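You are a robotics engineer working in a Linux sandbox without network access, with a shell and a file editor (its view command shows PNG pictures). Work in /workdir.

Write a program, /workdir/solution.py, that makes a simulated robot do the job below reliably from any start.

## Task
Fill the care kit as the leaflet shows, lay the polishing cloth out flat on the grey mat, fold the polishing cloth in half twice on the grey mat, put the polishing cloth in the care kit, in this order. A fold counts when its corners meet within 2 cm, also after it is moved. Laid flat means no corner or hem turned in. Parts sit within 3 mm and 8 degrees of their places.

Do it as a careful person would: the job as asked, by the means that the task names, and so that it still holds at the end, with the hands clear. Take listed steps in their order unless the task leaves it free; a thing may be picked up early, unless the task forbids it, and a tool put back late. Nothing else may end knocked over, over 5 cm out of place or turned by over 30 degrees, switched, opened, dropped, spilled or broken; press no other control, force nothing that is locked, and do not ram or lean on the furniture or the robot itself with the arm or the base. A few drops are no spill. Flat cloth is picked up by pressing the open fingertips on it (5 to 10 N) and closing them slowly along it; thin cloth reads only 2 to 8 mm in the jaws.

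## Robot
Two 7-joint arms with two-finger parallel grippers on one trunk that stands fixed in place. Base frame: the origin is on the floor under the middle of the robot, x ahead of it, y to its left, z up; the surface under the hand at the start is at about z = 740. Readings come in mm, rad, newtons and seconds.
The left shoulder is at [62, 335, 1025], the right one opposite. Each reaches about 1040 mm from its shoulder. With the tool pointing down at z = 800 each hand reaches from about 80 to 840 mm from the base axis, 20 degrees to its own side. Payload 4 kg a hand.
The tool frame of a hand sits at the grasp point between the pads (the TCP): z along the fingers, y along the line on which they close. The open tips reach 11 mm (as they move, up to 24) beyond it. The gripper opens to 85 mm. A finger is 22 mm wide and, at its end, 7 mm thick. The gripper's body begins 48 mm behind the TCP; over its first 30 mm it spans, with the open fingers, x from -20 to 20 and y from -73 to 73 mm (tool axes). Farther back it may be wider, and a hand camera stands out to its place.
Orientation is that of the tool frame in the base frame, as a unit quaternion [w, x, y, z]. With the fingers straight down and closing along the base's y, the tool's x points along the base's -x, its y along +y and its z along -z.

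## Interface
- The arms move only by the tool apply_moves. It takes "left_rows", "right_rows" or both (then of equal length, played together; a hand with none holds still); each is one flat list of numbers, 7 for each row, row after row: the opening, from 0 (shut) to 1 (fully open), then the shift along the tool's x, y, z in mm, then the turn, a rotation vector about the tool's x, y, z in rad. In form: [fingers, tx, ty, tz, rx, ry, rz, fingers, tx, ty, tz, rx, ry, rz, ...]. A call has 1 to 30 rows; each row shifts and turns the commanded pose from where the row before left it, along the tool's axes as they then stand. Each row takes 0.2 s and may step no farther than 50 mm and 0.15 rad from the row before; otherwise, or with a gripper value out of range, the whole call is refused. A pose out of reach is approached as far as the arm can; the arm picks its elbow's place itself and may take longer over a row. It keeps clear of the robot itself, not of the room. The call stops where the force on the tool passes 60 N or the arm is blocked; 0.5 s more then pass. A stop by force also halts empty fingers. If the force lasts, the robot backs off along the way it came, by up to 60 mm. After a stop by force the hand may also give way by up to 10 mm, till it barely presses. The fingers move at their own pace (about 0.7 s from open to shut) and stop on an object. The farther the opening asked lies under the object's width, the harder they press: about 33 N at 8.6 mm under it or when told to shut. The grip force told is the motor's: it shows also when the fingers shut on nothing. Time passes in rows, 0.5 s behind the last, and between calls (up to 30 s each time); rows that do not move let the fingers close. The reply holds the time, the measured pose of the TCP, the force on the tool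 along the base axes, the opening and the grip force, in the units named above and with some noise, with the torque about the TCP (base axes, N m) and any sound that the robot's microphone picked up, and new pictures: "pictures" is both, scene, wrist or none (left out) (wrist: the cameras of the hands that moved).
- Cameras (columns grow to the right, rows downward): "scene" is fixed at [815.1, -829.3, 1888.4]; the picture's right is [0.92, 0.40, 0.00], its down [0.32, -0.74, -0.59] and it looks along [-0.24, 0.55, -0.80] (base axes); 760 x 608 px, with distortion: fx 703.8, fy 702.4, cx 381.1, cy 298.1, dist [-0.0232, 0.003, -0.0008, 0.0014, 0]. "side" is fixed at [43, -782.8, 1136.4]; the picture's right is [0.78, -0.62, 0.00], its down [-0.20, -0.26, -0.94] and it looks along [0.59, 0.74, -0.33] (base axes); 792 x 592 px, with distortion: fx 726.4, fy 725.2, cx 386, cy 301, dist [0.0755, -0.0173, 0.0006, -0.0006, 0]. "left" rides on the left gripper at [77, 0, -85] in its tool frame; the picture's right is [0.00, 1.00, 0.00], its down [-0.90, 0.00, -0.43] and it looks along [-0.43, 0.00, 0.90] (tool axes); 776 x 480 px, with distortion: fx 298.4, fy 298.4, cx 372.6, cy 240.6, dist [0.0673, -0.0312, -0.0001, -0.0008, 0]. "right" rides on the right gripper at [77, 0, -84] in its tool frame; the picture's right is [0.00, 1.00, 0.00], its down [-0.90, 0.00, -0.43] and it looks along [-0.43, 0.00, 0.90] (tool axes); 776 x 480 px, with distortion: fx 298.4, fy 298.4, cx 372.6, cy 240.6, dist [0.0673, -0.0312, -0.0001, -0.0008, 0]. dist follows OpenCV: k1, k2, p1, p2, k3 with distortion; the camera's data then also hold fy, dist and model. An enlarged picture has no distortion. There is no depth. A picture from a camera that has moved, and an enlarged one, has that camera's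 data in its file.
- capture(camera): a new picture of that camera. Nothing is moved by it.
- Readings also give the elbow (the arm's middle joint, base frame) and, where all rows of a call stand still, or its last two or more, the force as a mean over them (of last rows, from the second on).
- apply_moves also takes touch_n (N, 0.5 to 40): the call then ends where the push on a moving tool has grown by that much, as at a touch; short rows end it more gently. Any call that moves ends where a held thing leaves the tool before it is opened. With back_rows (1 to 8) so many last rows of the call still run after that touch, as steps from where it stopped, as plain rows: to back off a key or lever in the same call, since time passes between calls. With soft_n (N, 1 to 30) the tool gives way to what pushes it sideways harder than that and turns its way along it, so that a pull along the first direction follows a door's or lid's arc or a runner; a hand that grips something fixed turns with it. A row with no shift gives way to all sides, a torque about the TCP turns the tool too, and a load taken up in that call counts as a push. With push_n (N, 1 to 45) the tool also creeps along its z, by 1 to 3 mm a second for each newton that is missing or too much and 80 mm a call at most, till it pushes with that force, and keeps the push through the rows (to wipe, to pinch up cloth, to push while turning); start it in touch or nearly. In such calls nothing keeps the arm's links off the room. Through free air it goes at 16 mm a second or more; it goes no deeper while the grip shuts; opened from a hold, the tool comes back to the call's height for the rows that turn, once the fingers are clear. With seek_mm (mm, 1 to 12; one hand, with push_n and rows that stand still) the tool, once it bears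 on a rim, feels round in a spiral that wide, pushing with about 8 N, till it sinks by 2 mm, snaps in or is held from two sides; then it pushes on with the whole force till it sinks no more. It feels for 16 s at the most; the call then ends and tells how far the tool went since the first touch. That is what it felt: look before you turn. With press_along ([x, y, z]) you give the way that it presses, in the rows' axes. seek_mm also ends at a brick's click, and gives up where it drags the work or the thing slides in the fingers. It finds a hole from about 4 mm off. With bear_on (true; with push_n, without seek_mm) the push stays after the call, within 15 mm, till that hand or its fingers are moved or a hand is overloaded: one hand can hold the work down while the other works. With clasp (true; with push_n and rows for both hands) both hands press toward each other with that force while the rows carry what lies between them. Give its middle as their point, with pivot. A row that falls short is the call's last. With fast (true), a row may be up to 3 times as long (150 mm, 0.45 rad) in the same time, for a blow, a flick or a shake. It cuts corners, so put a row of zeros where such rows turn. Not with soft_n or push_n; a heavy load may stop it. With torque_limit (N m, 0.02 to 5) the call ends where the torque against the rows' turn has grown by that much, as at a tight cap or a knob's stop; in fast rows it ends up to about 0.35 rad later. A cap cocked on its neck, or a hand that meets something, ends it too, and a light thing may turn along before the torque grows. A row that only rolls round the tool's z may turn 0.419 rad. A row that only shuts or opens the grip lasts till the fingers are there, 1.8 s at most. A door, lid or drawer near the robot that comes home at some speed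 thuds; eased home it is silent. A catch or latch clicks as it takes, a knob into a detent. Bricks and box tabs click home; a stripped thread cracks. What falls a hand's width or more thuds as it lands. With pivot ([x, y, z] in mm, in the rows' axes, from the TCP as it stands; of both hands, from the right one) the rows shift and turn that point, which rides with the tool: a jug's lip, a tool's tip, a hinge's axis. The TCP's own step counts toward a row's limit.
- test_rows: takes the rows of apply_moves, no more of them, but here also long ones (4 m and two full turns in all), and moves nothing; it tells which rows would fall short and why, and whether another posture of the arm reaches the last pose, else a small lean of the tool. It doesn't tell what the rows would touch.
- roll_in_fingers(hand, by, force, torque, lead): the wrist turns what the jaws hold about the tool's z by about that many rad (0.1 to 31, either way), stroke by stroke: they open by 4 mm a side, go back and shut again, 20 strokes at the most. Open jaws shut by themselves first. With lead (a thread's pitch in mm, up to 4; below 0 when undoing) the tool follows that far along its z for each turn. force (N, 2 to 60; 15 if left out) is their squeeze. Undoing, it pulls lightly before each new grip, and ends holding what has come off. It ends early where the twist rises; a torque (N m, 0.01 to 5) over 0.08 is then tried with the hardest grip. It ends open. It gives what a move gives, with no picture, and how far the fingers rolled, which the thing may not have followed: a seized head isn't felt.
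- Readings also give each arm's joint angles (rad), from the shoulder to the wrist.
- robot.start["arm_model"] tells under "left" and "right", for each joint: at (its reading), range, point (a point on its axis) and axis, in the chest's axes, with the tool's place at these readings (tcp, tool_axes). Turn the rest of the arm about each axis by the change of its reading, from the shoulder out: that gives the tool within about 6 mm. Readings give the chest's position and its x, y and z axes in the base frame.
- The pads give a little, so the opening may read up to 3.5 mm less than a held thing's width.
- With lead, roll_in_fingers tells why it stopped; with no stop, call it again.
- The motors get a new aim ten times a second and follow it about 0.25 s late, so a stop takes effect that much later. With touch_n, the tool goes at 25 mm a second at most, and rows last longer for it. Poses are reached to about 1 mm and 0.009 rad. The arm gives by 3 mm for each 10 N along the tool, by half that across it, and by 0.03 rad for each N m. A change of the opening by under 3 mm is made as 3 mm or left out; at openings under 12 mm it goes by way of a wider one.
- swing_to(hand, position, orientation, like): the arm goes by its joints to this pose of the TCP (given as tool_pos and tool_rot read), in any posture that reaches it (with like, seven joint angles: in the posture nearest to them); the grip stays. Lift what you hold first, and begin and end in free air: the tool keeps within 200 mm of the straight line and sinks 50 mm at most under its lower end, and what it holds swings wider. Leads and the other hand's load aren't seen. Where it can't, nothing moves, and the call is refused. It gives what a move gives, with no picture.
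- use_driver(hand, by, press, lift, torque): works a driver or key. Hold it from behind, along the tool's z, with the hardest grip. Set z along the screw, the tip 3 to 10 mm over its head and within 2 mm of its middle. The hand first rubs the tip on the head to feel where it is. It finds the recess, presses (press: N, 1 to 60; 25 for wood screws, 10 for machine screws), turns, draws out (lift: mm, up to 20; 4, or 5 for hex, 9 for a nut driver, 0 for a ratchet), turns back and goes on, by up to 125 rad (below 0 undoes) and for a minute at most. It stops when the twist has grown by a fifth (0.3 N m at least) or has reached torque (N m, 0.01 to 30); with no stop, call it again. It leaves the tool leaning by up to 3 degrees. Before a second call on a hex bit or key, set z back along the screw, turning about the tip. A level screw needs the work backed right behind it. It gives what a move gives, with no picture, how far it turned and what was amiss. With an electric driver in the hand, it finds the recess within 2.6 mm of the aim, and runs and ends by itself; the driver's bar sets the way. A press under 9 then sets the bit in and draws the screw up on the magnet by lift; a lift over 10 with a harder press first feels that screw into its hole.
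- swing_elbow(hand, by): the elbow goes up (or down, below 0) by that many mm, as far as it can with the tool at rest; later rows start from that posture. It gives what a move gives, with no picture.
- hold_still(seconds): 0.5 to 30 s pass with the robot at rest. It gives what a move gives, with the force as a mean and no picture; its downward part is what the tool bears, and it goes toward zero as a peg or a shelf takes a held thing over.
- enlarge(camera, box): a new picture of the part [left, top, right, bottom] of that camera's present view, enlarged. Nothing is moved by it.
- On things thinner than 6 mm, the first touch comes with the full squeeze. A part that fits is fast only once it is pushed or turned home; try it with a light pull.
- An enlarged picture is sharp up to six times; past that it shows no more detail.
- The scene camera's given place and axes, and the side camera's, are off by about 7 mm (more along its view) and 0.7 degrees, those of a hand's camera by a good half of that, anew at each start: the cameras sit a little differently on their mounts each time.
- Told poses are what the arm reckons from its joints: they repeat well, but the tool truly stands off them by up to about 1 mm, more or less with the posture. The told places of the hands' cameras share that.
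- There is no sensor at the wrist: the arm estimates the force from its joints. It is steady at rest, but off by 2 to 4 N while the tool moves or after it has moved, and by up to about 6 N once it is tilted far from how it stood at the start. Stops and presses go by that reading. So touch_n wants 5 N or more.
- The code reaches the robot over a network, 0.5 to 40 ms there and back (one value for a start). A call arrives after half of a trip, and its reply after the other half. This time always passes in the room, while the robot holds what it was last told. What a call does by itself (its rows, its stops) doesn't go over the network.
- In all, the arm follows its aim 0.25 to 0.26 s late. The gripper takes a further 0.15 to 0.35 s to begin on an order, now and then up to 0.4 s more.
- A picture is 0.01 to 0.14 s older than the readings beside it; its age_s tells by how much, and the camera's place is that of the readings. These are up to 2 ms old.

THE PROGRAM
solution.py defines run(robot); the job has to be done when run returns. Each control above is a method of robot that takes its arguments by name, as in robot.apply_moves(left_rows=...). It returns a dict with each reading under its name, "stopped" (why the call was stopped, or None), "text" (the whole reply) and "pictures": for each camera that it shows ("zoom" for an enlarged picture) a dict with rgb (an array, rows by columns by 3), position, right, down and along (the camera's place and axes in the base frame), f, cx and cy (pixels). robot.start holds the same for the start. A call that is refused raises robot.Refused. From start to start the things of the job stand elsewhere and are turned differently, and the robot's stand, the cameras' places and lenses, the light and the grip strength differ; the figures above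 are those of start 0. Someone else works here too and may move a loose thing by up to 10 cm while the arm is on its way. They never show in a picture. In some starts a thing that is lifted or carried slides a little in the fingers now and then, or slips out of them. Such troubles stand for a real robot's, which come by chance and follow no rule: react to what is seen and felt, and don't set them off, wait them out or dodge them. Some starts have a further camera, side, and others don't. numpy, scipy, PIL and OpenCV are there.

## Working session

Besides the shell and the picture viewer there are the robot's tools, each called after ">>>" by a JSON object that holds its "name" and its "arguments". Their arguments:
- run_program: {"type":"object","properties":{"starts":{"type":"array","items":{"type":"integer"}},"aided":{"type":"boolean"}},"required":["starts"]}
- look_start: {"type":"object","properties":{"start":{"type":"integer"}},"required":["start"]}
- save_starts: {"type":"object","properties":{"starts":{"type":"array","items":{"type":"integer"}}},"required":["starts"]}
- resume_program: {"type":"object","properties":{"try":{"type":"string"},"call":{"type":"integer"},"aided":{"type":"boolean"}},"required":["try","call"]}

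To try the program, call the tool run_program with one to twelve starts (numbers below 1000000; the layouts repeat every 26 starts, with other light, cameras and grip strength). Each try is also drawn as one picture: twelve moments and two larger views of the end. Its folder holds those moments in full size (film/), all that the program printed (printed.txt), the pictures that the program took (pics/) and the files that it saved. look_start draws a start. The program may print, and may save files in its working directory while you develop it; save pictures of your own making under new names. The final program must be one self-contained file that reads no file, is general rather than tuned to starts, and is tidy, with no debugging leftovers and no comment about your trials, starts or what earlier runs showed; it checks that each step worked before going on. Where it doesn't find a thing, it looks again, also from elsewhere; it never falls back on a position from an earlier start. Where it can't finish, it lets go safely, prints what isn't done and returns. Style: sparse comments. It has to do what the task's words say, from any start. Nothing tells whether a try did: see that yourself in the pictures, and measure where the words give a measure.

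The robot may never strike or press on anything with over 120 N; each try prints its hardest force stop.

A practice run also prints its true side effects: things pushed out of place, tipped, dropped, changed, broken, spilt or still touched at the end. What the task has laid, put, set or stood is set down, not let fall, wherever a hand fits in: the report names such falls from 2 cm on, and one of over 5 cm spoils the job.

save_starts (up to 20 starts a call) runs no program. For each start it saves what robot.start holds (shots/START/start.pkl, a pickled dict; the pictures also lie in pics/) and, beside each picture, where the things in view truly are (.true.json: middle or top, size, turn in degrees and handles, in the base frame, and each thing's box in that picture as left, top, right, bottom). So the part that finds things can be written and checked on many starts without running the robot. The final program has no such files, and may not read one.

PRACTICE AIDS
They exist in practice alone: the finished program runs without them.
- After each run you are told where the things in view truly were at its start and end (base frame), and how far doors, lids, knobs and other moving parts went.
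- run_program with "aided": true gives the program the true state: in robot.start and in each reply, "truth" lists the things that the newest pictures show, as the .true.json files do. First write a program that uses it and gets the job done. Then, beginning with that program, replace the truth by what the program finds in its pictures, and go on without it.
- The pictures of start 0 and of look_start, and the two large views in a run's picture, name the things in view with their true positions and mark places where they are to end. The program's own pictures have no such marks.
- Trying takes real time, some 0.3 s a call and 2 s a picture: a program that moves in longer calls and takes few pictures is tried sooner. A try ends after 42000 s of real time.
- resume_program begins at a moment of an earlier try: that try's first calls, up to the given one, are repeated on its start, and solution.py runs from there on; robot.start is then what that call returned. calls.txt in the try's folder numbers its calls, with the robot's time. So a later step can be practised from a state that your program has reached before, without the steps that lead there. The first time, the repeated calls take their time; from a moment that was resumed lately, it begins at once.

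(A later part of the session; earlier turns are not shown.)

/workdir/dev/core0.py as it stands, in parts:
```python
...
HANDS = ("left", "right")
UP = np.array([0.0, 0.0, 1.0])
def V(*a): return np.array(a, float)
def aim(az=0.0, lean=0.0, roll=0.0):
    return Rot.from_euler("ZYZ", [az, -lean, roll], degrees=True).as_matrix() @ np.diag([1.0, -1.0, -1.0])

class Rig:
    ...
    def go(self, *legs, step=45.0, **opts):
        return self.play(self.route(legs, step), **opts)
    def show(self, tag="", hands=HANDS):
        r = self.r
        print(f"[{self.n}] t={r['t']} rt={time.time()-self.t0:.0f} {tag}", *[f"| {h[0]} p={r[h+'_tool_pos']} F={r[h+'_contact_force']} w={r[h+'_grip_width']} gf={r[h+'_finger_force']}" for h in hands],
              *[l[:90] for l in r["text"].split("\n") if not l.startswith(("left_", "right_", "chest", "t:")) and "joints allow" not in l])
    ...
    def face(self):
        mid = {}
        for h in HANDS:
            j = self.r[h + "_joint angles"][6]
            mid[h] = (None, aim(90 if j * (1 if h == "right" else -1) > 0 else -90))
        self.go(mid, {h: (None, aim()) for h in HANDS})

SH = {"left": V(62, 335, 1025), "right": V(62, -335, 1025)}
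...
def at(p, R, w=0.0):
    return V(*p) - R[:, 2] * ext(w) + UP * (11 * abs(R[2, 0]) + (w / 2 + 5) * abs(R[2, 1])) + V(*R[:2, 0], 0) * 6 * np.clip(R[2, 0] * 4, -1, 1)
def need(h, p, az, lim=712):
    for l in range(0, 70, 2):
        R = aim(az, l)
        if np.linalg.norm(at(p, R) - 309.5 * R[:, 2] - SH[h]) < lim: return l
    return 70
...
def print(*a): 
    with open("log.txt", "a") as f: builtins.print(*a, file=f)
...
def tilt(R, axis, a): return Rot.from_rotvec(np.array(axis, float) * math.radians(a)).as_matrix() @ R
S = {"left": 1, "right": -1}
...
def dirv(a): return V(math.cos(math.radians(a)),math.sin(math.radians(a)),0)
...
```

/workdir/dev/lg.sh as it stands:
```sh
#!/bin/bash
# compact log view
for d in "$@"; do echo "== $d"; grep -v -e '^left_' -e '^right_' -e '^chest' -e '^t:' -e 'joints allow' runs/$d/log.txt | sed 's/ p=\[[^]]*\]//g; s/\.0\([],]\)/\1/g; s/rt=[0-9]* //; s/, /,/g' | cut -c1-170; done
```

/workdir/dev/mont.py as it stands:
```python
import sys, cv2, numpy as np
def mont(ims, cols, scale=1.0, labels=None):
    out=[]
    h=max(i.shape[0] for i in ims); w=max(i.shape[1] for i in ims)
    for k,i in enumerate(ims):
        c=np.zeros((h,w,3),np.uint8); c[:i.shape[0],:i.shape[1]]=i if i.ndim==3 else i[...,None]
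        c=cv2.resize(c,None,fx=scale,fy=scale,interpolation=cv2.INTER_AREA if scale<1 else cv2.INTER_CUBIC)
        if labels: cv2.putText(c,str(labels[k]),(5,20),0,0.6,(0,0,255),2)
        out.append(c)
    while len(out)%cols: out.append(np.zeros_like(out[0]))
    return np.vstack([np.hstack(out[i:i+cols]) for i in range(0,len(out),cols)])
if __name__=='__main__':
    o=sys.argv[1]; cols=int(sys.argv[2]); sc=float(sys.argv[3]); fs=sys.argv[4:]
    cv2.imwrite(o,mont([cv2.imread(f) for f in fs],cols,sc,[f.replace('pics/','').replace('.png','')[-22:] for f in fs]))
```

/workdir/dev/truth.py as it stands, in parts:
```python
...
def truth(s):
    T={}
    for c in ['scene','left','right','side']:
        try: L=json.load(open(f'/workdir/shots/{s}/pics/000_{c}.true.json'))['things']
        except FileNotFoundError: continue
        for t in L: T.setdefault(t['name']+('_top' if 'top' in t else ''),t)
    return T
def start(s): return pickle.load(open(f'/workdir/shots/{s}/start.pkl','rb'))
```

```bash
cd /workdir; dev/lg.sh 015_start4 015_start7 015_start0 015_start19 | cut -c1-160
```

```text
== 015_start4
(38,50,22,('scoop',36,45))
   cloth  [[488,96,741],[424,30,749],[683,-49,741],[736,184,742]] open 0.45 top 771.0
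[3] t=17.6 gather | l F=[-0.8,-0.3,1.5] w=7.2 gf=9.0 | r F=[1.1,2.1,3.2] w=2.0 gf=23.9
half 103
[9] t=31.7 unpinched | l F=[0.5,-1.4,-0.7] w=50.0 gf=0.1 | r F=[1,0.8,-0.9] w=50.5 gf=0.2
   cloth pass1 [[465,172,741],[470,-120,741],[759,-107,742],[754,181,743]] open 0.96 top 752.0
[12] t=38.2 tug | l F=[-2.2,-0.9,2.8] w=0.0 gf=18.3 | r F=[-0.2,2.9,3.2] w=0.0 gf=19.1
   cloth tug [[471,174,741],[470,-117,741],[769,-111,743],[764,187,743]] open 0.99 top 745.0
lean 28
[16] t=48.7 gather | l F=[-0.6,0.6,1.2] w=7.5 gf=13.4 | r F=[2.3,2.8,2.1] w=8.0 gf=12.1
REACH right  row 12 (row 12: joint 6 at its end (1 is at the shoulder); short by 18.0 mm and 0.07 rad) [[727.1,116.8,772.7],[456.4,104,781.9]]
REACH right  row 1 (row 1: joint 6 at its end (1 is at the shoulder); short by 25.0 mm and 0.07 rad) [[726.3,124.2,768.6],[456.5,104.1,782.1]]
REACH right  row 1 (row 1: joint 6 at its end (1 is at the shoulder); short by 33.0 mm and 0.07 rad) [[727.5,131.8,765.5],[456.5,104.1,782]]
[20] t=57.3 laid | l F=[-0.2,-2.8,-1.3] w=6.8 gf=11.5 | r F=[1.4,0.7,1.3] w=8.0 gf=13.1 right hand out of reach,approached as far as the arm can: row 1 (row 1: 
REACH right  row 4 (row 4: joint 6 at its end (1 is at the shoulder); short by 9.0 mm and 0.0 rad) [[727.4,141.1,772],[455.6,104.5,785.2]]
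REACH right  row 1 (row 1: joint 6 at its end (1 is at the shoulder); short by 18.0 mm and 0.0 rad) [[727.2,149.9,774.9],[455.6,104.3,786.2]]
REACH right  row 1 (row 1: joint 6 at its end (1 is at the shoulder); short by 27.0 mm and 0.0 rad) [[727.2,158.7,778.5],[455.4,105.6,786.5]]
REACH right  row 1 (row 1: joint 6 at its end (1 is at the shoulder); short by 35.0 mm and 0.0 rad) [[728.5,168.2,781.1],[455.1,106.4,786.9]]
REACH right  row 1 (row 1: joint 6 at its end (1 is at the shoulder); short by 38.0 mm and 0.0 rad) [[726.8,177.9,812.9],[455,106.9,792.5]]
   cloth fold1 [[456,-40,741],[450,-40,741],[750,-17,746],[748,-25,741]] open 0.5 top 751.0
[29] t=75.9 gather | r F=[1.1,3.1,3.2] w=3.2 gf=23.8 | l F=[0,-6,-1] w=2.8 gf=24.4
tilts 10 40
[30] t=78.5 up | l F=[-2,-2,-1.5] w=2.8 gf=23.6 | r F=[-1.1,1.7,-1] w=2.8 gf=23.5
   cloth hang [[727,-18,752],[720,-24,760],[739,-25,766],[735,-21,749]] open 0.06 top 908.0
[32] t=82.7 laid | l F=[0.5,-3.7,0.5] w=2.8 gf=23.9 | r F=[1.7,1.9,-1] w=2.5 gf=23.7
   cloth fold2 [[712,-18,741],[703,-25,741],[699,-27,747],[714,-22,743]] open 0.28 top 760.0
[36] t=96.5 scoop | l F=[0.1,-0.9,0.8] w=2.5 gf=23.9 | r F=[3.3,1,1.6] w=3.2 gf=23.7
tilts 15 30
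[38] t=101.1 up | l F=[-1.5,-1.6,-1.9] w=2.5 gf=23.4 | r F=[0.7,2.3,-1.2] w=2.8 gf=23.7
   cloth hang [[688,-355,780],[687,-357,788],[693,-351,793],[691,-350,781]] open 0.05 top 932.0
[40] t=104.8 laid | l F=[1,-1,-0.6] w=2.5 gf=24.0 | r F=[2,1.8,-0.1] w=2.8 gf=23.5
   cloth kit [[644,-356,746],[636,-359,746],[636,-351,752],[645,-352,749]] open 0.26 top 762.0
== 015_start7
(34,50,22,('top',50))
   cloth  [[426,-30,741],[374,-103,742],[635,-151,741],[660,88,742]] open 0.44 top 772.0
[3] t=20.7 gather | l F=[1.2,-0.9,3.1] w=2.0 gf=42.1 | r F=[0,-1.4,1.5] w=6.4 gf=10.7
half 104
[8] t=33.2 unpinched | l F=[1,-0.5,-0.7] w=46.4 gf=0.2 | r F=[0.6,-0.1,-0.1] w=46.4 gf=0.2
   cloth pass1 [[420,87,741],[435,-187,741],[709,-201,742],[699,94,744]] open 0.95 top 752.0
[11] t=39.1 tug | l F=[-1.5,-0.2,1.9] w=0.0 gf=33.9 | r F=[-2.7,-0.4,2.5] w=0.0 gf=34.4
   cloth tug [[420,86,741],[437,-187,741],[720,-202,743],[710,95,743]] open 0.98 top 748.0
lean 32
[15] t=54.0 gather | l F=[0.4,0.1,2.7] w=7.2 gf=18.4 | r F=[-0.3,-1.5,6.6] w=2.0 gf=41.7
[17] t=61.2 laid | l F=[-0.7,-0.9,1.2] w=7.2 gf=17.8 | r F=[0.3,-0.6,-1.6] w=2.0 gf=41.8
   cloth fold1 [[385,-105,741],[393,-125,741],[691,-117,741],[674,-124,741]] open 0.53 top 751.0
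[21] t=77.2 gather | r F=[-0.1,-0.7,4.8] w=2.0 gf=41.8 | l F=[0.7,-0.6,0.6] w=2.4 gf=41.3
tilts 0 30
[22] t=79.5 up | l F=[0.8,0.1,-0.4] w=2.4 gf=41.3 | r F=[-1.2,0.9,-0.3] w=2.0 gf=41.9
   cloth hang [[652,-22,741],[705,-123,773],[714,-122,761],[684,-80,742]] open 0.11 top 912.0
[24] t=83.1 laid | l F=[0.5,-2.3,0.2] w=2.4 gf=41.6 | r F=[0.1,0.6,-0.1] w=2.0 gf=42.1
   cloth fold2 [[647,-20,741],[611,-119,741],[653,-122,741],[671,-69,756]] open 0.3 top 770.0
[29] t=98.1 gather | l F=[1,-0.3,1] w=3.2 gf=42.0 | r F=[-0.3,0.2,2.9] w=4.0 gf=4.0
tilts 15 35
[31] t=101.8 up | l F=[0.2,-0.5,0.9] w=3.2 gf=41.3 | r F=[-0.7,-0.5,0] w=2.4 gf=42.0
   cloth hang [[618,-331,746],[611,-434,793],[612,-460,802],[637,-338,759]] open 0.1 top 908.0
[33] t=105.5 laid | l F=[-0.6,-0.3,0.3] w=3.2 gf=42.0 | r F=[-0.9,0.6,1] w=2.4 gf=42.0
   cloth kit [[546,-324,746],[479,-387,752],[475,-412,748],[530,-343,746]] open 0.24 top 793.0
== 015_start0
(34,56,14,('top',44))
   cloth  [[506,-50,741],[457,-130,749],[724,-157,741],[728,84,742]] open 0.44 top 772.0
[3] t=13.4 gather | l F=[0.2,-0.5,1.6] w=2.0 gf=32.8 | r F=[-0.4,-2.1,3] w=2.0 gf=32.2
half 104
[8] t=26.0 unpinched | l F=[0.2,-0.6,-1.2] w=46.1 gf=0.1 | r F=[-0.6,-1.7,-0.1] w=46.1 gf=0.1
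   cloth pass1 [[469,85,741],[468,-210,741],[758,-193,741],[749,97,743]] open 0.95 top 752.0
[11] t=32.4 tug | l F=[-0.5,-0.4,2.1] w=0.0 gf=24.3 | r F=[-1.7,-0.1,3.4] w=0.0 gf=24.3
   cloth tug [[470,84,741],[470,-208,741],[769,-197,742],[760,99,742]] open 0.98 top 746.0
lean 40
REACH left h row 8 (row 8: the arm would meet the other arm; short by 20.0 mm and 0.0 rad) [[746.4,-34,858.9],[483.7,-73.2,850.1]]
  resync left [-0.9 15.8 79.3] stopped in row 1 (left hand): the arm was blocked (arm near the other arm); the commanded pose is now the measured one
  resync right [  0.7 -11.8  71.1] stopped in row 1 (left hand): the arm was blocked (arm near the other arm); the commanded pose is now the measured one
REACH left h row 1 (row 1: the arm would meet the other arm; short by 14.0 mm and 0.0 rad) [[746.4,-34,859],[483.8,-73.2,850]]
  resync left [-1.1 15.8 78.9] stopped in row 1 (left hand): the arm was blocked (arm near the other arm); the commanded pose is now the measured one
  resync right [  0.7 -11.9  71.2] stopped in row 1 (left hand): the arm was blocked (arm near the other arm); the commanded pose is now the measured one
REACH left h row 1 (row 1: the arm would meet the other arm; short by 14.0 mm and 0.0 rad) [[746.2,-34,858.6],[483.8,-73.3,850.1]]
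  resync left [-0.9 16.1 78.8] stopped in row 1 (left hand): the arm was blocked (arm near the other arm); the commanded pose is now the measured one
  resync right [  0.7 -11.8  71.2] stopped in row 1 (left hand): the arm was blocked (arm near the other arm); the commanded pose is now the measured one
REACH left h row 1 (row 1: the arm would meet the other arm; short by 14.0 mm and 0.0 rad) [[746.4,-33.7,858.5],[483.8,-73.2,850.1]]
  resync left [-1.  16.2 78.5] stopped in row 1 (left hand): the arm was blocked (arm near the other arm); the commanded pose is now the measured one
  resync right [  0.7 -11.9  71.2] stopped in row 1 (left hand): the arm was blocked (arm near the other arm); the commanded pose is now the measured one
REACH left h row 1 (row 1: the arm would meet the other arm; short by 14.0 mm and 0.0 rad) [[746.3,-33.6,858.2],[483.8,-73.3,850.1]]
  resync left [-0.8 16.5 78.4] stopped in row 1 (left hand): the arm was blocked (arm near the other arm); the commanded pose is now the measured one
  resync right [  0.7 -11.8  71.2] stopped in row 1 (left hand): the arm was blocked (arm near the other arm); the commanded pose is now the measured one
REACH left h row 1 (row 1: the arm would meet the other arm; short by 13.0 mm and 0.0 rad) [[746.5,-33.3,858.1],[483.8,-73.2,850.1]]
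  resync left [-0.8 16.5 78.4] stopped in row 1 (left hand): the arm was blocked (arm near the other arm); the commanded pose is now the measured one
  resync right [  0.7 -11.8  71.2] stopped in row 1 (left hand): the arm was blocked (arm near the other arm); the commanded pose is now the measured one
REACH left h row 1 (row 1: the arm would meet the other arm; short by 13.0 mm and 0.0 rad) [[746.5,-33.3,858.1],[483.8,-73.2,850.1]]
  resync left [-0.8 16.5 78.3] stopped in row 1 (left hand): the arm was blocked (arm near the other arm); the commanded pose is now the measured one
  resync right [  0.7 -11.8  71.2] stopped in row 1 (left hand): the arm was blocked (arm near the other arm); the commanded pose is now the measured one
REACH left h row 1 (row 1: the arm would meet the other arm; short by 13.0 mm and 0.0 rad) [[746.5,-33.3,858],[483.8,-73.2,850.1]]
  resync left [-1.  16.6 77.8] stopped in row 1 (left hand): the arm was blocked (arm near the other arm); the commanded pose is now the measured one
  resync right [  0.7 -11.9  71.2] stopped in row 1 (left hand): the arm was blocked (arm near the other arm); the commanded pose is now the measured one
REACH left h row 1 (row 1: the arm would meet the other arm; short by 13.0 mm and 0.0 rad) [[746.3,-33.2,857.5],[483.8,-73.3,850.1]]
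== 015_start19
(38,62,22,('scoop',36,40))
   cloth  [[565,168,741],[521,91,744],[788,74,741],[782,315,742]] open 0.44 top 770.0
[3] t=12.6 gather | l F=[1.1,0.6,4.1] w=2.0 gf=32.8 | r F=[1.1,0.8,4.1] w=1.6 gf=32.7
half 103
[9] t=26.4 unpinched | l F=[-0.3,1.9,-1.9] w=50.4 gf=0.0 | r F=[0,0.3,-0.1] w=50.4 gf=0.0
   cloth pass1 [[523,243,741],[506,-51,741],[801,-54,743],[806,237,742]] open 0.96 top 749.0
[12] t=32.7 tug | l F=[-0.4,-3,3.4] w=0.0 gf=26.3 | r F=[-2,2.4,3.1] w=0.0 gf=27.0
   cloth tug [[526,240,741],[511,-52,741],[811,-58,744],[816,240,744]] open 0.99 top 745.0
lean 28
[16] t=44.4 gather | l F=[-0.3,-0.5,2.8] w=2.4 gf=5.5 | r F=[0,1.2,4] w=7.6 gf=20.1
REACH right  row 10 (row 10: joint 4 at its end (1 is at the shoulder); short by 19.0 mm and 0.087 rad) [[776.2,134.9,798.1],[507.1,119.3,810.8]]
REACH right  row 1 (row 1: joint 4 at its end (1 is at the shoulder); short by 21.0 mm and 0.087 rad) [[776.5,144.5,791.6],[507,119.2,810.5]]
REACH right  row 1 (row 1: joint 4 at its end (1 is at the shoulder); short by 21.0 mm and 0.087 rad) [[776.7,148.1,789.3],[507.1,119.2,810.5]]
REACH right  row 1 (row 1: joint 4 at its end (1 is at the shoulder); short by 21.0 mm and 0.087 rad) [[776,149.7,786.3],[507,119.2,810.5]]
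REACH right  row 1 (row 1: joint 4 at its end (1 is at the shoulder); short by 21.0 mm and 0.087 rad) [[776.9,150.3,786.5],[507,119.2,810.5]]
REACH right  row 1 (row 1: joint 4 at its end (1 is at the shoulder); short by 21.0 mm and 0.087 rad) [[776,151.3,785],[507,119.2,810.5]]
REACH right  row 1 (row 1: joint 4 at its end (1 is at the shoulder); short by 21.0 mm and 0.087 rad) [[776.1,151.3,785],[507,119.2,810.5]]
REACH right  row 1 (row 1: joint 4 at its end (1 is at the shoulder); short by 21.0 mm and 0.087 rad) [[776.8,151.9,785.5],[507,119.2,810.5]]
REACH right  row 1 (row 1: joint 4 at its end (1 is at the shoulder); short by 21.0 mm and 0.087 rad) [[776.7,151.9,785.2],[507,119.2,810.5]]
```

```bash
cd /workdir; wc -l dev/x*.py; grep -n "^def " dev/x[1-8].py; sed -n 1,60p dev/x4.py
```

```text
   22 dev/x1.py
   24 dev/x2.py
   62 dev/x3.py
  101 dev/x4.py
   31 dev/x5.py
   99 dev/x6.py
   17 dev/x7.py
  104 dev/x8.py
  111 dev/x9.py
  571 total
dev/x1.py:2:def run(robot):
dev/x2.py:4:def run(robot):
dev/x3.py:2:def held(g):
dev/x3.py:4:def over(M): return {h:(M+V(-60,S[h]*120,240),aim(0,25)) for h in HANDS}
dev/x3.py:5:def pass1(g,M,dist):
dev/x3.py:17:def pass2(g,M,C,dist=27,w=26):
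dev/x3.py:29:def fold1(g,M,C,w=26):
dev/x3.py:43:def sides(az,t=0): return {h:tilt(aim(az-90*S[h],25),(math.sin(math.radians(az)),-math.cos(math.radians(az)),0),t) for h in HANDS}
dev/x3.py:44:def fold2(g,M,C,w=26):
dev/x3.py:56:def run(robot):
dev/x4.py:1:def dirv(a): return V(math.cos(math.radians(a)),math.sin(math.radians(a)),0)
dev/x4.py:2:def held(g,H=HANDS):
dev/x4.py:4:def over(M): return {h:(M+V(-60,S[h]*120,240),aim(0,25)) for h in HANDS}
dev/x4.py:5:def unpinch(g,P,R,w,press=2.4,n=4,then=(),shift=None,**kw):
dev/x4.py:14:def pull(g): return (g.r['right_contact_force'][1]-g.r['left_contact_force'][1])/2
dev/x4.py:15:def pass1(g,M,var):
dev/x4.py:43:def stroke(g,M,C):
dev/x4.py:53:def fold1(g,M,C,w=26):
dev/x4.py:68:def trial(g,M,C,kind,s):
dev/x4.py:92:def run(robot):
dev/x5.py:1:def edge(p,R,w):
dev/x5.py:5:def trial(g,M,kind,s):
dev/x5.py:29:def run(robot):
dev/x6.py:1:def held(g,H=HANDS):
dev/x6.py:3:def over(M): return {h:(M+V(-60,S[h]*120,240),aim(0,25)) for h in HANDS}
dev/x6.py:4:def unpinch(g,P,R,w,press=2.4,n=4,then=(),shift=None,**kw):
dev/x6.py:13:def pinch3(g,P,R,w,press,pre=(),step=5):
dev/x6.py:20:def pull(g): return (g.r['right_contact_force'][1]-g.r['left_contact_force'][1])/2
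dev/x6.py:21:def pass1(g,M,wide):
dev/x6.py:39:def fold1(g,M,C,w=26):
dev/x6.py:54:def yellow(g,h,z=742):
dev/x6.py:60:def fold2(g,M,C,w,press,lr):
dev/x6.py:76:def transfer(g,M,C,kind):
dev/x6.py:93:def run(robot):
dev/x7.py:1:def trial(g,M,w,press,lean,ws):
dev/x7.py:14:def run(robot):
dev/x8.py:1:def held(g,H=HANDS):
dev/x8.py:3:def over(M): return {h:(M+V(-60,S[h]*120,240),aim(0,25)) for h in HANDS}
dev/x8.py:4:def unpinch(g,P,R,w,press=2.4,n=4,then=(),shift=None,**kw):
dev/x8.py:13:def pinch3(g,P,R,w,press,pre=(),step=5):
dev/x8.py:20:def pull(g): return (g.r['right_contact_force'][1]-g.r['left_contact_force'][1])/2
dev/x8.py:21:def pass1(g,M,wide):
dev/x8.py:39:def yellow(g,h,z=742):
dev/x8.py:46:def gather(g,P,R,w,press=3.5,pre=()):
dev/x8.py:53:def fold1(g,M,C,sg,w=26):
dev/x8.py:70:def fold2(g,M,C,sg,w,inset):
dev/x8.py:83:def transfer(g,M,C,mode,w,inset):
dev/x8.py:98:def run(robot):
def dirv(a): return V(math.cos(math.radians(a)),math.sin(math.radians(a)),0)
def held(g,H=HANDS):
    if min(g.r[h+'_grip_width'] for h in H)<0.2: print('MISSED'); raise SystemExit
def over(M): return {h:(M+V(-60,S[h]*120,240),aim(0,25)) for h in HANDS}
def unpinch(g,P,R,w,press=2.4,n=4,then=(),shift=None,**kw):
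    path={}
    for h in P:
        d=shift[h] if shift else V(0,0,0)
        path[h]=[(at(P[h]+UP*z,R[h]),R[h],0) for z in (3,-press,-press)]
        path[h]+=[(at(P[h]-UP*press+d*x/w,R[h],x),R[h],x/85) for x in [*np.linspace(0,w,n+1)[1:],w,w]]
        path[h]+=[(at(P[h]+d+UP*z,R[h],w),R[h],w/85) for z in (3,12,30)]
    g.play(path); g.show('unpinched',list(P))
    if then: g.go(*then,**kw)
def pull(g): return (g.r['right_contact_force'][1]-g.r['left_contact_force'][1])/2
def pass1(g,M,var):
    C=g.cloth(); a=deg(C[2]-C[3]); P={};R={};AZ={};E={}
    # direction of the far edge, from each corner inward
    E['left']=a+30; E['right']=deg(C[0]-C[2])-19-45
    if var=='edge':
        w=26; P['left']=C[3]+dirv(E['left'])*34+dirv(E['left']-90)*10; P['right']=C[2]+dirv(E['right'])*24+dirv(E['right']+90)*10
        AZ={'left':E['left']+90,'right':E['right']-90}; fin={'left':0,'right':0}; half=106; back=10
    elif var=='edge2':
        w=26; P['left']=C[3]+dirv(E['left'])*24+dirv(E['left']-90)*11; P['right']=C[2]+dirv(E['right'])*22+dirv(E['right']+90)*10
        AZ={'left':E['left']+90,'right':E['right']-90}; fin={'left':0,'right':0}; half=110; back=10
    else:
        w=30; P['left']=C[3]+dirv(a-4)*30; P['right']=C[2]+dirv(E['right']+45)*30
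        AZ={'left':a+90-8,'right':E['right']-90+20}; fin={'left':-38,'right':20}; half=116; back=21
    for h in HANDS: P[h][2]=741; R[h]=aim(AZ[h],max(10,need(h,P[h],AZ[h])))
    print('az',AZ)
    pinch2(g,P,R,w,pre=[{h:(at(P[h]+UP*120,R[h]),R[h],w/85) for h in HANDS}],pics='wrist'); held(g)
    R={h:aim(fin[h],20) for h in HANDS}
    def both(x,z,half): return {h:(at(M+V(x,S[h]*half,z),R[h]),R[h]) for h in HANDS}
    g.go({h:(g.cmd[h][0]+V(-10,0,40),) for h in HANDS},both(-60,220,half-10),both(-130,335,half-6),{**both(-130,335,half-6),'n':3},step=45); g.show('up')
    f0=pull(g); half-=6
    for i in range(9):
        half+=2.5; g.go(both(-130,335,half),{**both(-130,335,half),'n':2}); print('  half',half,'pull %.1f'%(pull(g)-f0),g.r['left_grip_width'],g.r['right_grip_width'])
        if pull(g)-f0>4: break
    g.snap('side',M+V(-120,0,190),260); g.cloth('hang')
    x=150-back-25
    g.go(both(-130,295,half),both(-30,150,half),both(50,60,half),both(x-12,16,half),{**both(x,6,half),'step':10},step=35); g.show('laid')
    unpinch(g,{h:M+V(x,S[h]*half,1) for h in HANDS},R,w+6,shift={h:V(0,S[h]*(w+6)/2,0) for h in HANDS},then=[over(M)],pictures='wrist')
    return view(g,M,'pass1')
def stroke(g,M,C):
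    c=C.mean(0); c[2]=741
    for h,o,i in (('left','right',3),('right','left',2)):
        d=dirv(45*S[h]); tipp=C[i].copy(); tipp[2]=741
        A=tipp-d*290; Ra=aim(-30*S[o],15); Rs=aim(-45*S[h],max(10,need(h,tipp+d*20,-45*S[h])))
        p0=tipp-d*110
        g.go({o:(at(A+UP*30,Ra),Ra,0),h:(at(p0+UP*30,Rs),Rs,0)},{o:(at(A-UP*3,Ra),),h:(at(p0-UP*1.0,Rs),),'step':10},{h:(at(p0-UP*1.0,Rs),),'n':2}); g.show('stroke0')
        g.go({h:(at(tipp+d*25-UP*1.0,Rs),),'step':14}); g.show('stroke1')
        g.go({k:(g.cmd[k][0]+UP*50,) for k in HANDS},step=25)
    g.go(over(M),pictures='wrist'); return view(g,M,'stroke')
def fold1(g,M,C,w=26):
    far,near=(C[2]+C[3])/2,(C[0]+C[1])/2; d=unit((far-near)*V(1,1,0)); az=deg(d)
    P={'left':near+d*286,'right':near+d*13}
    for h in HANDS: P[h][2]=741
    l=max(5,need('left',P['left']+V(0,-90,150),az)); R={'left':aim(az,l),'right':aim(az,l)}; print('lean',l)
    pinch2(g,P,R,w,pre=[{'right':(at(P['right']+V(0,-100,120),R['right']),R['right']),'left':(at(P['left']+V(0,100,150),R['left']),R['left'])},{h:(at(P[h]+UP*80,R[h]),R[h],w/85) for h in HANDS}]); held(g)
    half=np.linalg.norm(P['left']-P['right'])/2
    def both(y,z,t):
```

```bash
cd /workdir; ls runs/015_start4/pics runs/015_start15/pics; python3 dev/mont.py view/m.png 3 0.6 $(ls runs/015_start4/pics/*zoom.png)
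```

```text
runs/015_start15/pics:
000_left.json
000_left.png
000_right.json
000_right.png
000_scene.json
000_scene.png
000_side.json
000_side.png
011_left.json
011_left.png
011_right.json
011_right.png
013_zoom.json
013_zoom.png
015_left.json
015_left.png
015_right.json
015_right.png
017_zoom.json
017_zoom.png
024_left.json
024_left.png
024_right.json
024_right.png
025_left.json
025_left.png
025_right.json
025_right.png
027_zoom.json
027_zoom.png
032_zoom.json
032_zoom.png
036_left.json
036_left.png
036_right.json
036_right.png
038_zoom.json
038_zoom.png
042_zoom.json
042_zoom.png
044_zoom.json
044_zoom.png
048_left.json
048_left.png
048_right.json
048_right.png
050_zoom.json
050_zoom.png

runs/015_start4/pics:
000_left.json
000_left.png
000_right.json
000_right.png
000_scene.json
000_scene.png
000_side.json
000_side.png
014_left.json
014_left.png
014_right.json
014_right.png
016_zoom.json
016_zoom.png
018_left.json
018_left.png
018_right.json
018_right.png
020_zoom.json
020_zoom.png
029_left.json
029_left.png
029_right.json
029_right.png
030_left.json
030_left.png
030_right.json
030_right.png
031_left.json
031_left.png
031_right.json
031_right.png
033_left.json
033_left.png
033_right.json
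033_right.png
034_left.json
034_left.png
034_right.json
034_right.png
035_left.json
035_left.png
035_right.json
035_right.png
037_zoom.json
037_zoom.png
042_zoom.json
042_zoom.png
046_left.json
046_left.png
046_right.json
046_right.png
048_zoom.json
048_zoom.png
051_zoom.json
051_zoom.png
053_zoom.json
053_zoom.png
057_left.json
057_left.png
057_right.json
057_right.png
059_zoom.json
059_zoom.png
```

View /workdir/view/m.png

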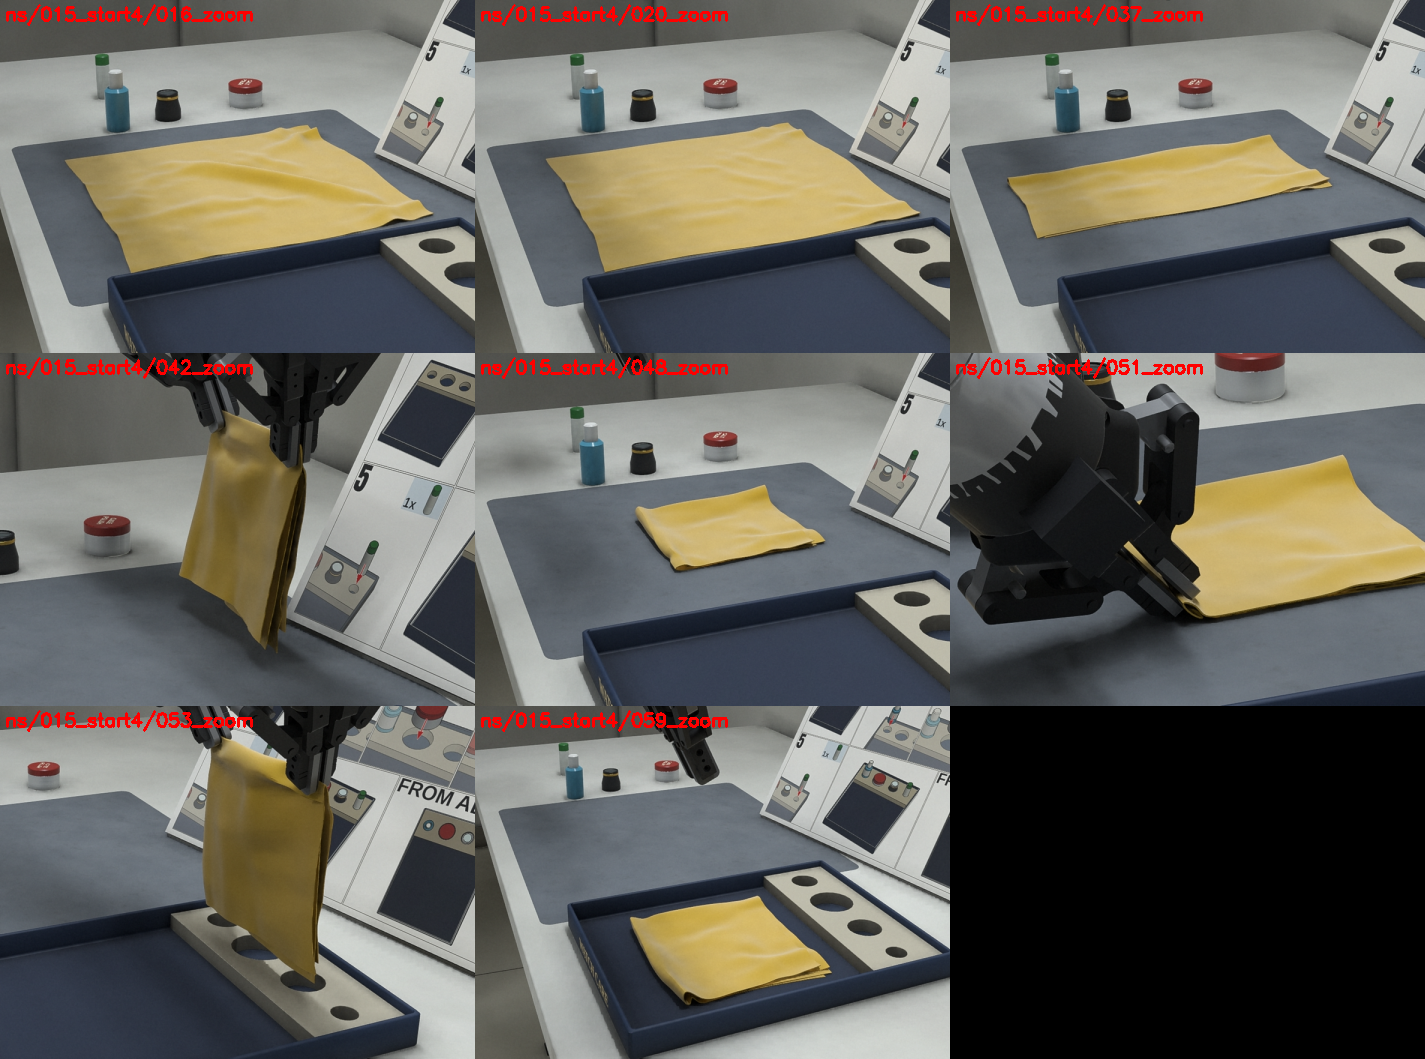

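```bash
cd /workdir; cat dev/truth.py; python3 -c "
import sys; sys.path.insert(0,'dev')
from truth import *
import json
t=truth(0)
for k,v in t.items(): print(k, json.dumps(v)[:420])
s=start(0); print(s.keys()); print(json.dumps(s['arm_model']['right'])[:1500])
"
```

```text
import json,pickle,numpy as np
def truth(s):
    T={}
    for c in ['scene','left','right','side']:
        try: L=json.load(open(f'/workdir/shots/{s}/pics/000_{c}.true.json'))['things']
        except FileNotFoundError: continue
        for t in L: T.setdefault(t['name']+('_top' if 'top' in t else ''),t)
    return T
def start(s): return pickle.load(open(f'/workdir/shots/{s}/start.pkl','rb'))
link tube {"name": "link tube", "centre": [605.0, 358.0, 769.0], "size": [18.0, 18.0, 58.0], "yaw": -48.0, "tilt": 0, "foot_top_z": [740.0, 798.0], "box": [503, 162, 515, 185]}
cleaner bottle {"name": "cleaner bottle", "centre": [671.0, 206.0, 776.0], "size": [28.0, 28.0, 72.0], "yaw": 177.0, "tilt": 0, "foot_top_z": [740.0, 812.0], "box": [508, 212, 525, 242]}
polish tin {"name": "polish tin", "centre": [589.0, 259.0, 754.0], "size": [44.0, 44.0, 29.0], "yaw": 154.0, "tilt": 0, "foot_top_z": [740.0, 769.0], "box": [477, 193, 498, 217]}
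black loupe {"name": "black loupe", "centre": [766.0, 289.0, 757.0], "size": [32.0, 32.0, 34.0], "yaw": -10.0, "tilt": 0, "foot_top_z": [740.0, 774.0], "box": [561, 208, 577, 229]}
polishing cloth {"name": "polishing cloth", "centre": [627.0, -71.0, 748.0], "corners": [[772.0, -53.0, 746.0], [728.0, 84.0, 742.0], [457.0, -130.0, 749.0], [501.0, -171.0, 744.0]], "top_z": 772.0, "own_corners": [[506.0, -50.0, 741.0], [457.0, -130.0, 749.0], [724.0, -157.0, 741.0], [728.0, 84.0, 742.0]], "lies_open": 0.44, "box": [361, 286, 532, 380]}
grey mat_top {"name": "grey mat", "top": [615.0, -60.0, 740.0], "size": [400.0, 400.0], "yaw": -90.0}
care kit_top {"name": "care kit", "top": [557.0, -382.0, 745.0], "size": [216.0, 220.0], "yaw": -90.0}
care kit {"name": "care kit", "centre": [595.0, -382.0, 753.0], "size": [228.0, 308.0, 26.0], "yaw": -90.0, "tilt": 0, "foot_top_z": [740.0, 766.0], "box": [262, 370, 479, 554]}
care kit leaflet {"name": "care kit leaflet", "centre": [884.0, -69.0, 873.0], "size": [420.0, 193.0, 265.0], "yaw": -89.0, "tilt": 0, "foot_top_z": [740.0, 1005.0], "box": [500, 206, 673, 490]}
dict_keys(['stopped', 'text', 't', 'left_tool_pos', 'left_tool_rot', 'left_contact_force', 'left_torque', 'left_grip_width', 'left_finger_force', 'left_joint angles', 'left_elbow', 'right_tool_pos', 'right_tool_rot', 'right_contact_force', 'right_torque', 'right_grip_width', 'right_finger_force', 'right_joint angles', 'right_elbow', 'chest position', 'chest axes', 'pictures', 'arm_model'])
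{"at": [-0.16301, 0.56357, -0.79692, 1.44758, 0.40631, 1.29992, 2.47907], "range": [[-3.05433, 3.05433], [-2.19911, 2.19911], [-3.05433, 3.05433], [0.03491, 2.53073], [-3.05433, 3.05433], [-2.04204, 2.04204], [-3.05433, 3.05433]], "point": [[60.0, -330.0, -128.4], [59.1, -335.3, 0.0], [169.0, -359.8, 177.8], [276.8, -373.1, 358.1], [431.8, -244.1, 305.0], [512.1, -181.0, 276.7], [512.0, -180.6, 109.3]], "axis": [[0.0, 0.0, 1.0], [0.1623, 0.9867, 0.0], [-0.5271, 0.0867, -0.8453], [-0.4831, 0.7878, 0.3821], [-0.7586, -0.5945, 0.2666], [-0.6166, 0.7873, 0.0012], [0.0, -0.0015, 1.0]], "slides": [false, false, false, false, false, false, false], "tcp": [512.0, -180.4, -32.8], "tool_axes": [[-1.0, -0.0019, 0.0], [-0.0019, 1.0, 0.0015], [0.0, 0.0015, -1.0]]}
```

View /workdir/start0/pics/000_scene.png

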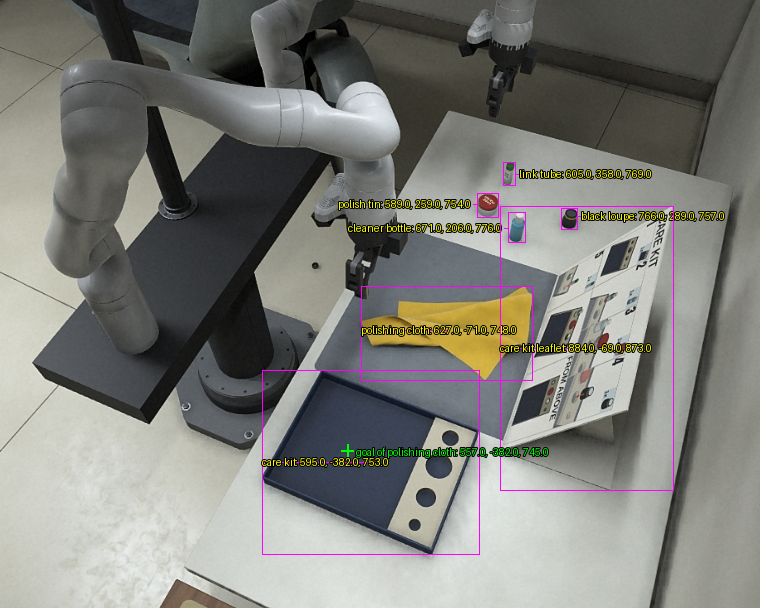

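```bash
cd /workdir; cat > dev/y1.py <<'EOF'
def over(M): return {h:(M+V(-60,S[h]*120,240),aim(0,25)) for h in HANDS}
def test(g,legs):
    args={}
    for h in HANDS:
        p,R=g.cmd[h]; rows=[]
        for l in legs:
            p1,R1=(tuple(l.get(h,()))+(None,None))[:2]
            p1=p if p1 is None else p1; R1=R if R1 is None else R1
            rows+=[0.3,*(R.T@(p1-p)),*Rot.from_matrix(R.T@R1).as_rotvec()]; p,R=p1,R1
        args[h+'_rows']=[float(v) for v in rows]
    try: r=g.robot.test_rows(**args)
    except g.robot.Refused as e: return 'REFUSED '+str(e)
    return r['text']
def pair(c,az,half,R): return {h:(at(c+dirv(az+90)*S[h]*half,R[h]),R[h]) for h in HANDS}
def sides(az,t,lr): return {h:tilt(aim(az-90*S[h],lr if h=='right' else 48-lr),dirv(az-90),t) for h in HANDS}
def dist(h,p,R): return np.linalg.norm(at(p,R)-309.5*R[:,2]-SH[h])
def fold1(M,az,tf,tn,ye):
    P={'left':M+V(128,0,1),'right':M+V(-132,0,1)}; l=max(10,need('left',P['left']+UP*100,0,705)); LL={'left':l,'right':5}
    R={h:aim(0,LL[h]) for h in HANDS}
    def Q(a,b): return {h:tilt(aim(az+90,LL[h]),dirv(az-90),t) for h,t in (('left',a),('right',b))}
    end=V(M[0]-25+75*dirv(az+180)[0],ye,741); d=dirv(az)
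    legs=[{'right':(at(P['right']+V(0,-100,120),R['right']),R['right']),'left':(at(P['left']+V(0,100,150),R['left']),R['left'])},
      {h:(at(P[h]+UP*60,R[h]),R[h]) for h in HANDS},{h:(at(P[h],R[h]),R[h]) for h in HANDS},{h:(at(P[h]+UP*100,R[h]),R[h]) for h in HANDS},
      pair(end+d*185+UP*146,az,130,Q(tf[0],tn[0])),pair(end+d*70+UP*58,az,130,Q((tf[0]+tf[1])/2,(tn[0]+tn[1])/2)),pair(end,az,130,Q(tf[1],tn[1])),pair(end-d*36+UP*16,az,130,Q(tf[1],tn[1])),pair(end-d*36+UP*120,az,130,Q(tf[1],tn[1]))]
    return legs,end+d*58,l
def fold2(M,c,az,lr):
    R=sides(az,0,lr); end=M+V(-50,0,1)
    t1=next((t for t in range(40,0,-5) if all(dist(h,end+V(-35,S[h]*63,15),Q)>285 for h,Q in sides(0,t,lr).items())),0)
    t0=next((t for t in range(0,60,5) if all(dist(h,end+V(170,S[h]*63,150),Q)<705 for h,Q in sides(0,t,lr).items())),60)
    return [pair(c+UP*120,az,120,R),pair(c+UP*60,az,63,R),pair(c,az,63,R),pair(c+UP*125,az,63,R),pair(end+V(170,0,150),0,63,sides(0,t0,lr)),pair(end,0,63,sides(0,t1,lr)),pair(end+V(-36,0,20),0,63,sides(0,t1,lr)),pair(end+V(-10,0,140),0,90,sides(0,t1,lr))],(t0,t1)
def transfer(M,lr,tmax):
    end=M+V(-50,0,1); K=M+V(-118,-322,5)
    t=next((t for t in range(40,0,-5) if all(dist(h,end+V(-35,S[h]*63,15),Q)>285 for h,Q in sides(0,t,lr).items())),0)
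    t1=next((t for t in range(tmax,0,-5) if all(dist(h,K+V(-35,S[h]*63,15),Q)>285 for h,Q in sides(0,t,lr).items())),0)
    t0=next((t for t in range(0,60,5) if all(dist(h,K+V(150,S[h]*63,170),Q)<705 for h,Q in sides(0,t,lr).items())),60)
    R=sides(0,t,lr)
    return [pair(end+V(-20,0,120),0,100,R),pair(end+V(-20,0,0),0,63,R),pair(end+V(50,0,175),0,63,R),pair(K+V(150,0,175),0,63,sides(0,t0,lr)),pair(K+V(60,0,52),0,63,sides(0,(t0+t1)/2,lr)),pair(K,0,63,sides(0,t1,lr)),pair(K+V(-30,0,25),0,63,sides(0,t1,lr)),pair(K+V(-10,0,140),0,90,sides(0,t1,lr))],(t,t0,t1)
def run(robot):
    g=Rig(robot); g.face(); first=True
    g.go(over(V(600,0,740)))
    for mx,my in [(615,-60),(715,-10),(665,-10),(615,40),(615,-10),(565,-60),(665,40),(565,90),(565,-10),(665,90)]:
        M=V(mx,my,740)
        for az in (-90,-70):
            ye=float(np.clip(70,my-5,my+125))
            for tf,tn in (((25,45),(0,35)),((25,40),(0,15)),((30,30),(0,0))):
                legs,c,l=fold1(M,az,tf,tn,ye); print('F1',mx,my,az,tf,tn,l,'|',test(g,legs).replace('\n',' / '))
            for lr in (22,12):
                legs,t=fold2(M,c,az+90,lr); print('F2',mx,my,az,lr,t,'|',test(g,legs).replace('\n',' / '))
        for lr in (22,32):
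            for tm in (40,25):
                legs,t=transfer(M,lr,tm); print('TR',mx,my,lr,t,'|',test(g,legs).replace('\n',' / '))
EOF
cat dev/core0.py dev/y1.py > solution.py
```

```text
(no output)
```

>>> {"name": "run_program", "arguments": {"starts": [0]}}

```text
start 0: the program ran to its end; ended at 8 s after 142 calls; force stops 0; side effects: none; picture: runs/016_start0/film.png
truly, at the start (base frame, mm): link tube middle [605.0, 358.0, 769.0], turned -48.0 degrees; cleaner bottle middle [671.0, 206.0, 776.0], turned 177.0 degrees; polish tin middle [589.0, 259.0, 754.0], turned 154.0 degrees; black loupe middle [766.0, 289.0, 757.0], turned -10.0 degrees; polishing cloth middle [627.0, -71.0, 748.0], its own corners [[506.0, -50.0, 741.0], [457.0, -130.0, 749.0], [724.0, -157.0, 741.0], [728.0, 84.0, 742.0]], 44% lying open; grey mat top [615.0, -60.0, 740.0], turned -90.0 degrees; care kit top [557.0, -382.0, 745.0], turned -90.0 degrees; care kit middle [595.0, -382.0, 753.0], turned -90.0 degrees; care kit leaflet middle [884.0, -69.0, 873.0], turned -89.0 degrees
truly, at the end (base frame, mm): link tube middle [605.0, 358.0, 769.0], turned -48.0 degrees; cleaner bottle middle [671.0, 206.0, 776.0], turned 177.0 degrees; polish tin middle [589.0, 259.0, 754.0], turned 154.0 degrees; black loupe middle [766.0, 289.0, 757.0], turned -10.0 degrees; polishing cloth middle [627.0, -71.0, 748.0], its own corners [[506.0, -50.0, 741.0], [457.0, -130.0, 749.0], [724.0, -157.0, 741.0], [728.0, 84.0, 742.0]], 44% lying open; grey mat top [615.0, -60.0, 740.0], turned -90.0 degrees; care kit top [557.0, -382.0, 745.0], turned -90.0 degrees; care kit middle [595.0, -382.0, 753.0], turned -90.0 degrees; care kit leaflet middle [884.0,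 -69.0, 873.0], turned -89.0 degrees
```

```bash
cd /workdir; head -c 1500 runs/016_start0/log.txt; echo; wc runs/016_start0/log.txt
```

```text
F1 615 -60 -90 (25, 45) (0, 35) 22 | every row is in reach
F1 615 -60 -90 (25, 40) (0, 15) 22 | every row is in reach
F1 615 -60 -90 (30, 30) (0, 0) 22 | every row is in reach
F2 615 -60 -90 22 (5, 35) | every row is in reach
F2 615 -60 -90 12 (5, 40) | every row is in reach
F1 615 -60 -70 (25, 45) (0, 35) 22 | every row is in reach
F1 615 -60 -70 (25, 40) (0, 15) 22 | every row is in reach
F1 615 -60 -70 (30, 30) (0, 0) 22 | every row is in reach
F2 615 -60 -70 22 (5, 35) | every row is in reach
F2 615 -60 -70 12 (5, 40) | every row is in reach
TR 615 -60 22 (35, 30, 40) | every row is in reach
TR 615 -60 22 (35, 30, 25) | every row is in reach
TR 615 -60 32 (40, 40, 40) | every row is in reach
TR 615 -60 32 (40, 40, 25) | every row is in reach
F1 715 -10 -90 (25, 45) (0, 35) 34 | right hand would fall short: row 7, 8, 9 (row 7: joint 4 at its end (1 is at the shoulder); short by 17.0 mm and 0.052 rad; no clear posture reaches the last pose from here; it does with the tool turned by [0.0, -0.436, 0.297] rad about the base axes)
F1 715 -10 -90 (25, 40) (0, 15) 34 | every row is in reach
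F1 715 -10 -90 (30, 30) (0, 0) 34 | every row is in reach
F2 715 -10 -90 22 (20, 40) | every row is in reach
F2 715 -10 -90 12 (25, 40) | every row is in reach
F1 715 -10 -70 (25, 45) (0, 35) 34 | every row is in reach
F1 715 -10 -70 (25, 40) (0, 15) 34 | every row is in reach
F1 715 -10 -70 (30, 30) (0, 0) 34 | every row is in reach
F2 715 -10 -70 22 (20, 40) | every row is in reach
F2 715 -1
 140 2215 8873 runs/016_start0/log.txt
```

```bash
cd /workdir; grep -v "every row" runs/016_start0/log.txt | sed 's/(1 is at the shoulder)//' | cut -c1-190
```

```text
F1 715 -10 -90 (25, 45) (0, 35) 34 | right hand would fall short: row 7, 8, 9 (row 7: joint 4 at its end ; short by 17.0 mm and 0.052 rad; no clear posture reaches the last pose from here; i
F1 665 -10 -90 (25, 45) (0, 35) 24 | right hand would fall short: row 8, 9 (row 8: joint 4 at its end ; short by 27.0 mm and 0.0 rad; no clear posture reaches the last pose from here; it doe
F1 615 40 -90 (25, 45) (0, 35) 12 | right hand would fall short: row 9 (row 9: joint 6 at its end ; short by 12.0 mm and 0.0 rad; no clear posture reaches the last pose from here; it does wi
F1 615 -10 -90 (25, 45) (0, 35) 16 | right hand would fall short: row 9 (row 9: joint 6 at its end ; short by 12.0 mm and 0.0 rad; no clear posture reaches the last pose from here; it does w
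F1 665 40 -90 (25, 45) (0, 35) 20 | right hand would fall short: row 8, 9 (row 8: joint 4 at its end ; short by 27.0 mm and 0.0 rad; no clear posture reaches the last pose from here; it does
F1 665 90 -90 (25, 45) (0, 35) 16 | right hand would fall short: row 8, 9 (row 8: joint 4 at its end ; short by 40.0 mm and 0.017 rad; no clear posture reaches the last pose from here; it do
```

```bash
cd /workdir; cat > dev/y2.py <<'EOF'
import pickle
def run(robot):
    g=Rig(robot); M=V(*g.truth['grey mat_top']['top']); views=[]
    g.go({h:(g.cmd[h][0]*V(1,1,0)+UP*1060,) for h in HANDS}); g.face()
    def look(leg):
        r=g.go(leg,{**leg,'n':1},pictures='wrist'); g.show('look')
        views.append({k:v for k,v in r.items()})
    look({h:(V(480,S[h]*230,1080),aim(0,32)) for h in HANDS})
    K=M+V(93,-322,0)
    look({'right':(K+V(-110,-20,150),aim(60,25)),'left':(M+V(-110,260,230),aim(-60,25))})
    look({'right':(K+V(-110,40,150),aim(-60,25)),'left':(M+V(-110,140,230),aim(60,25))})
    look({'right':(K+V(-60,0,100),aim(0,25)),'left':(M+V(-60,100,240),aim(0,25))})
    pickle.dump((views,g.truth),open('views.pkl','wb'))
EOF
cat dev/core0.py dev/y2.py > solution.py
```

```text
(no output)
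```

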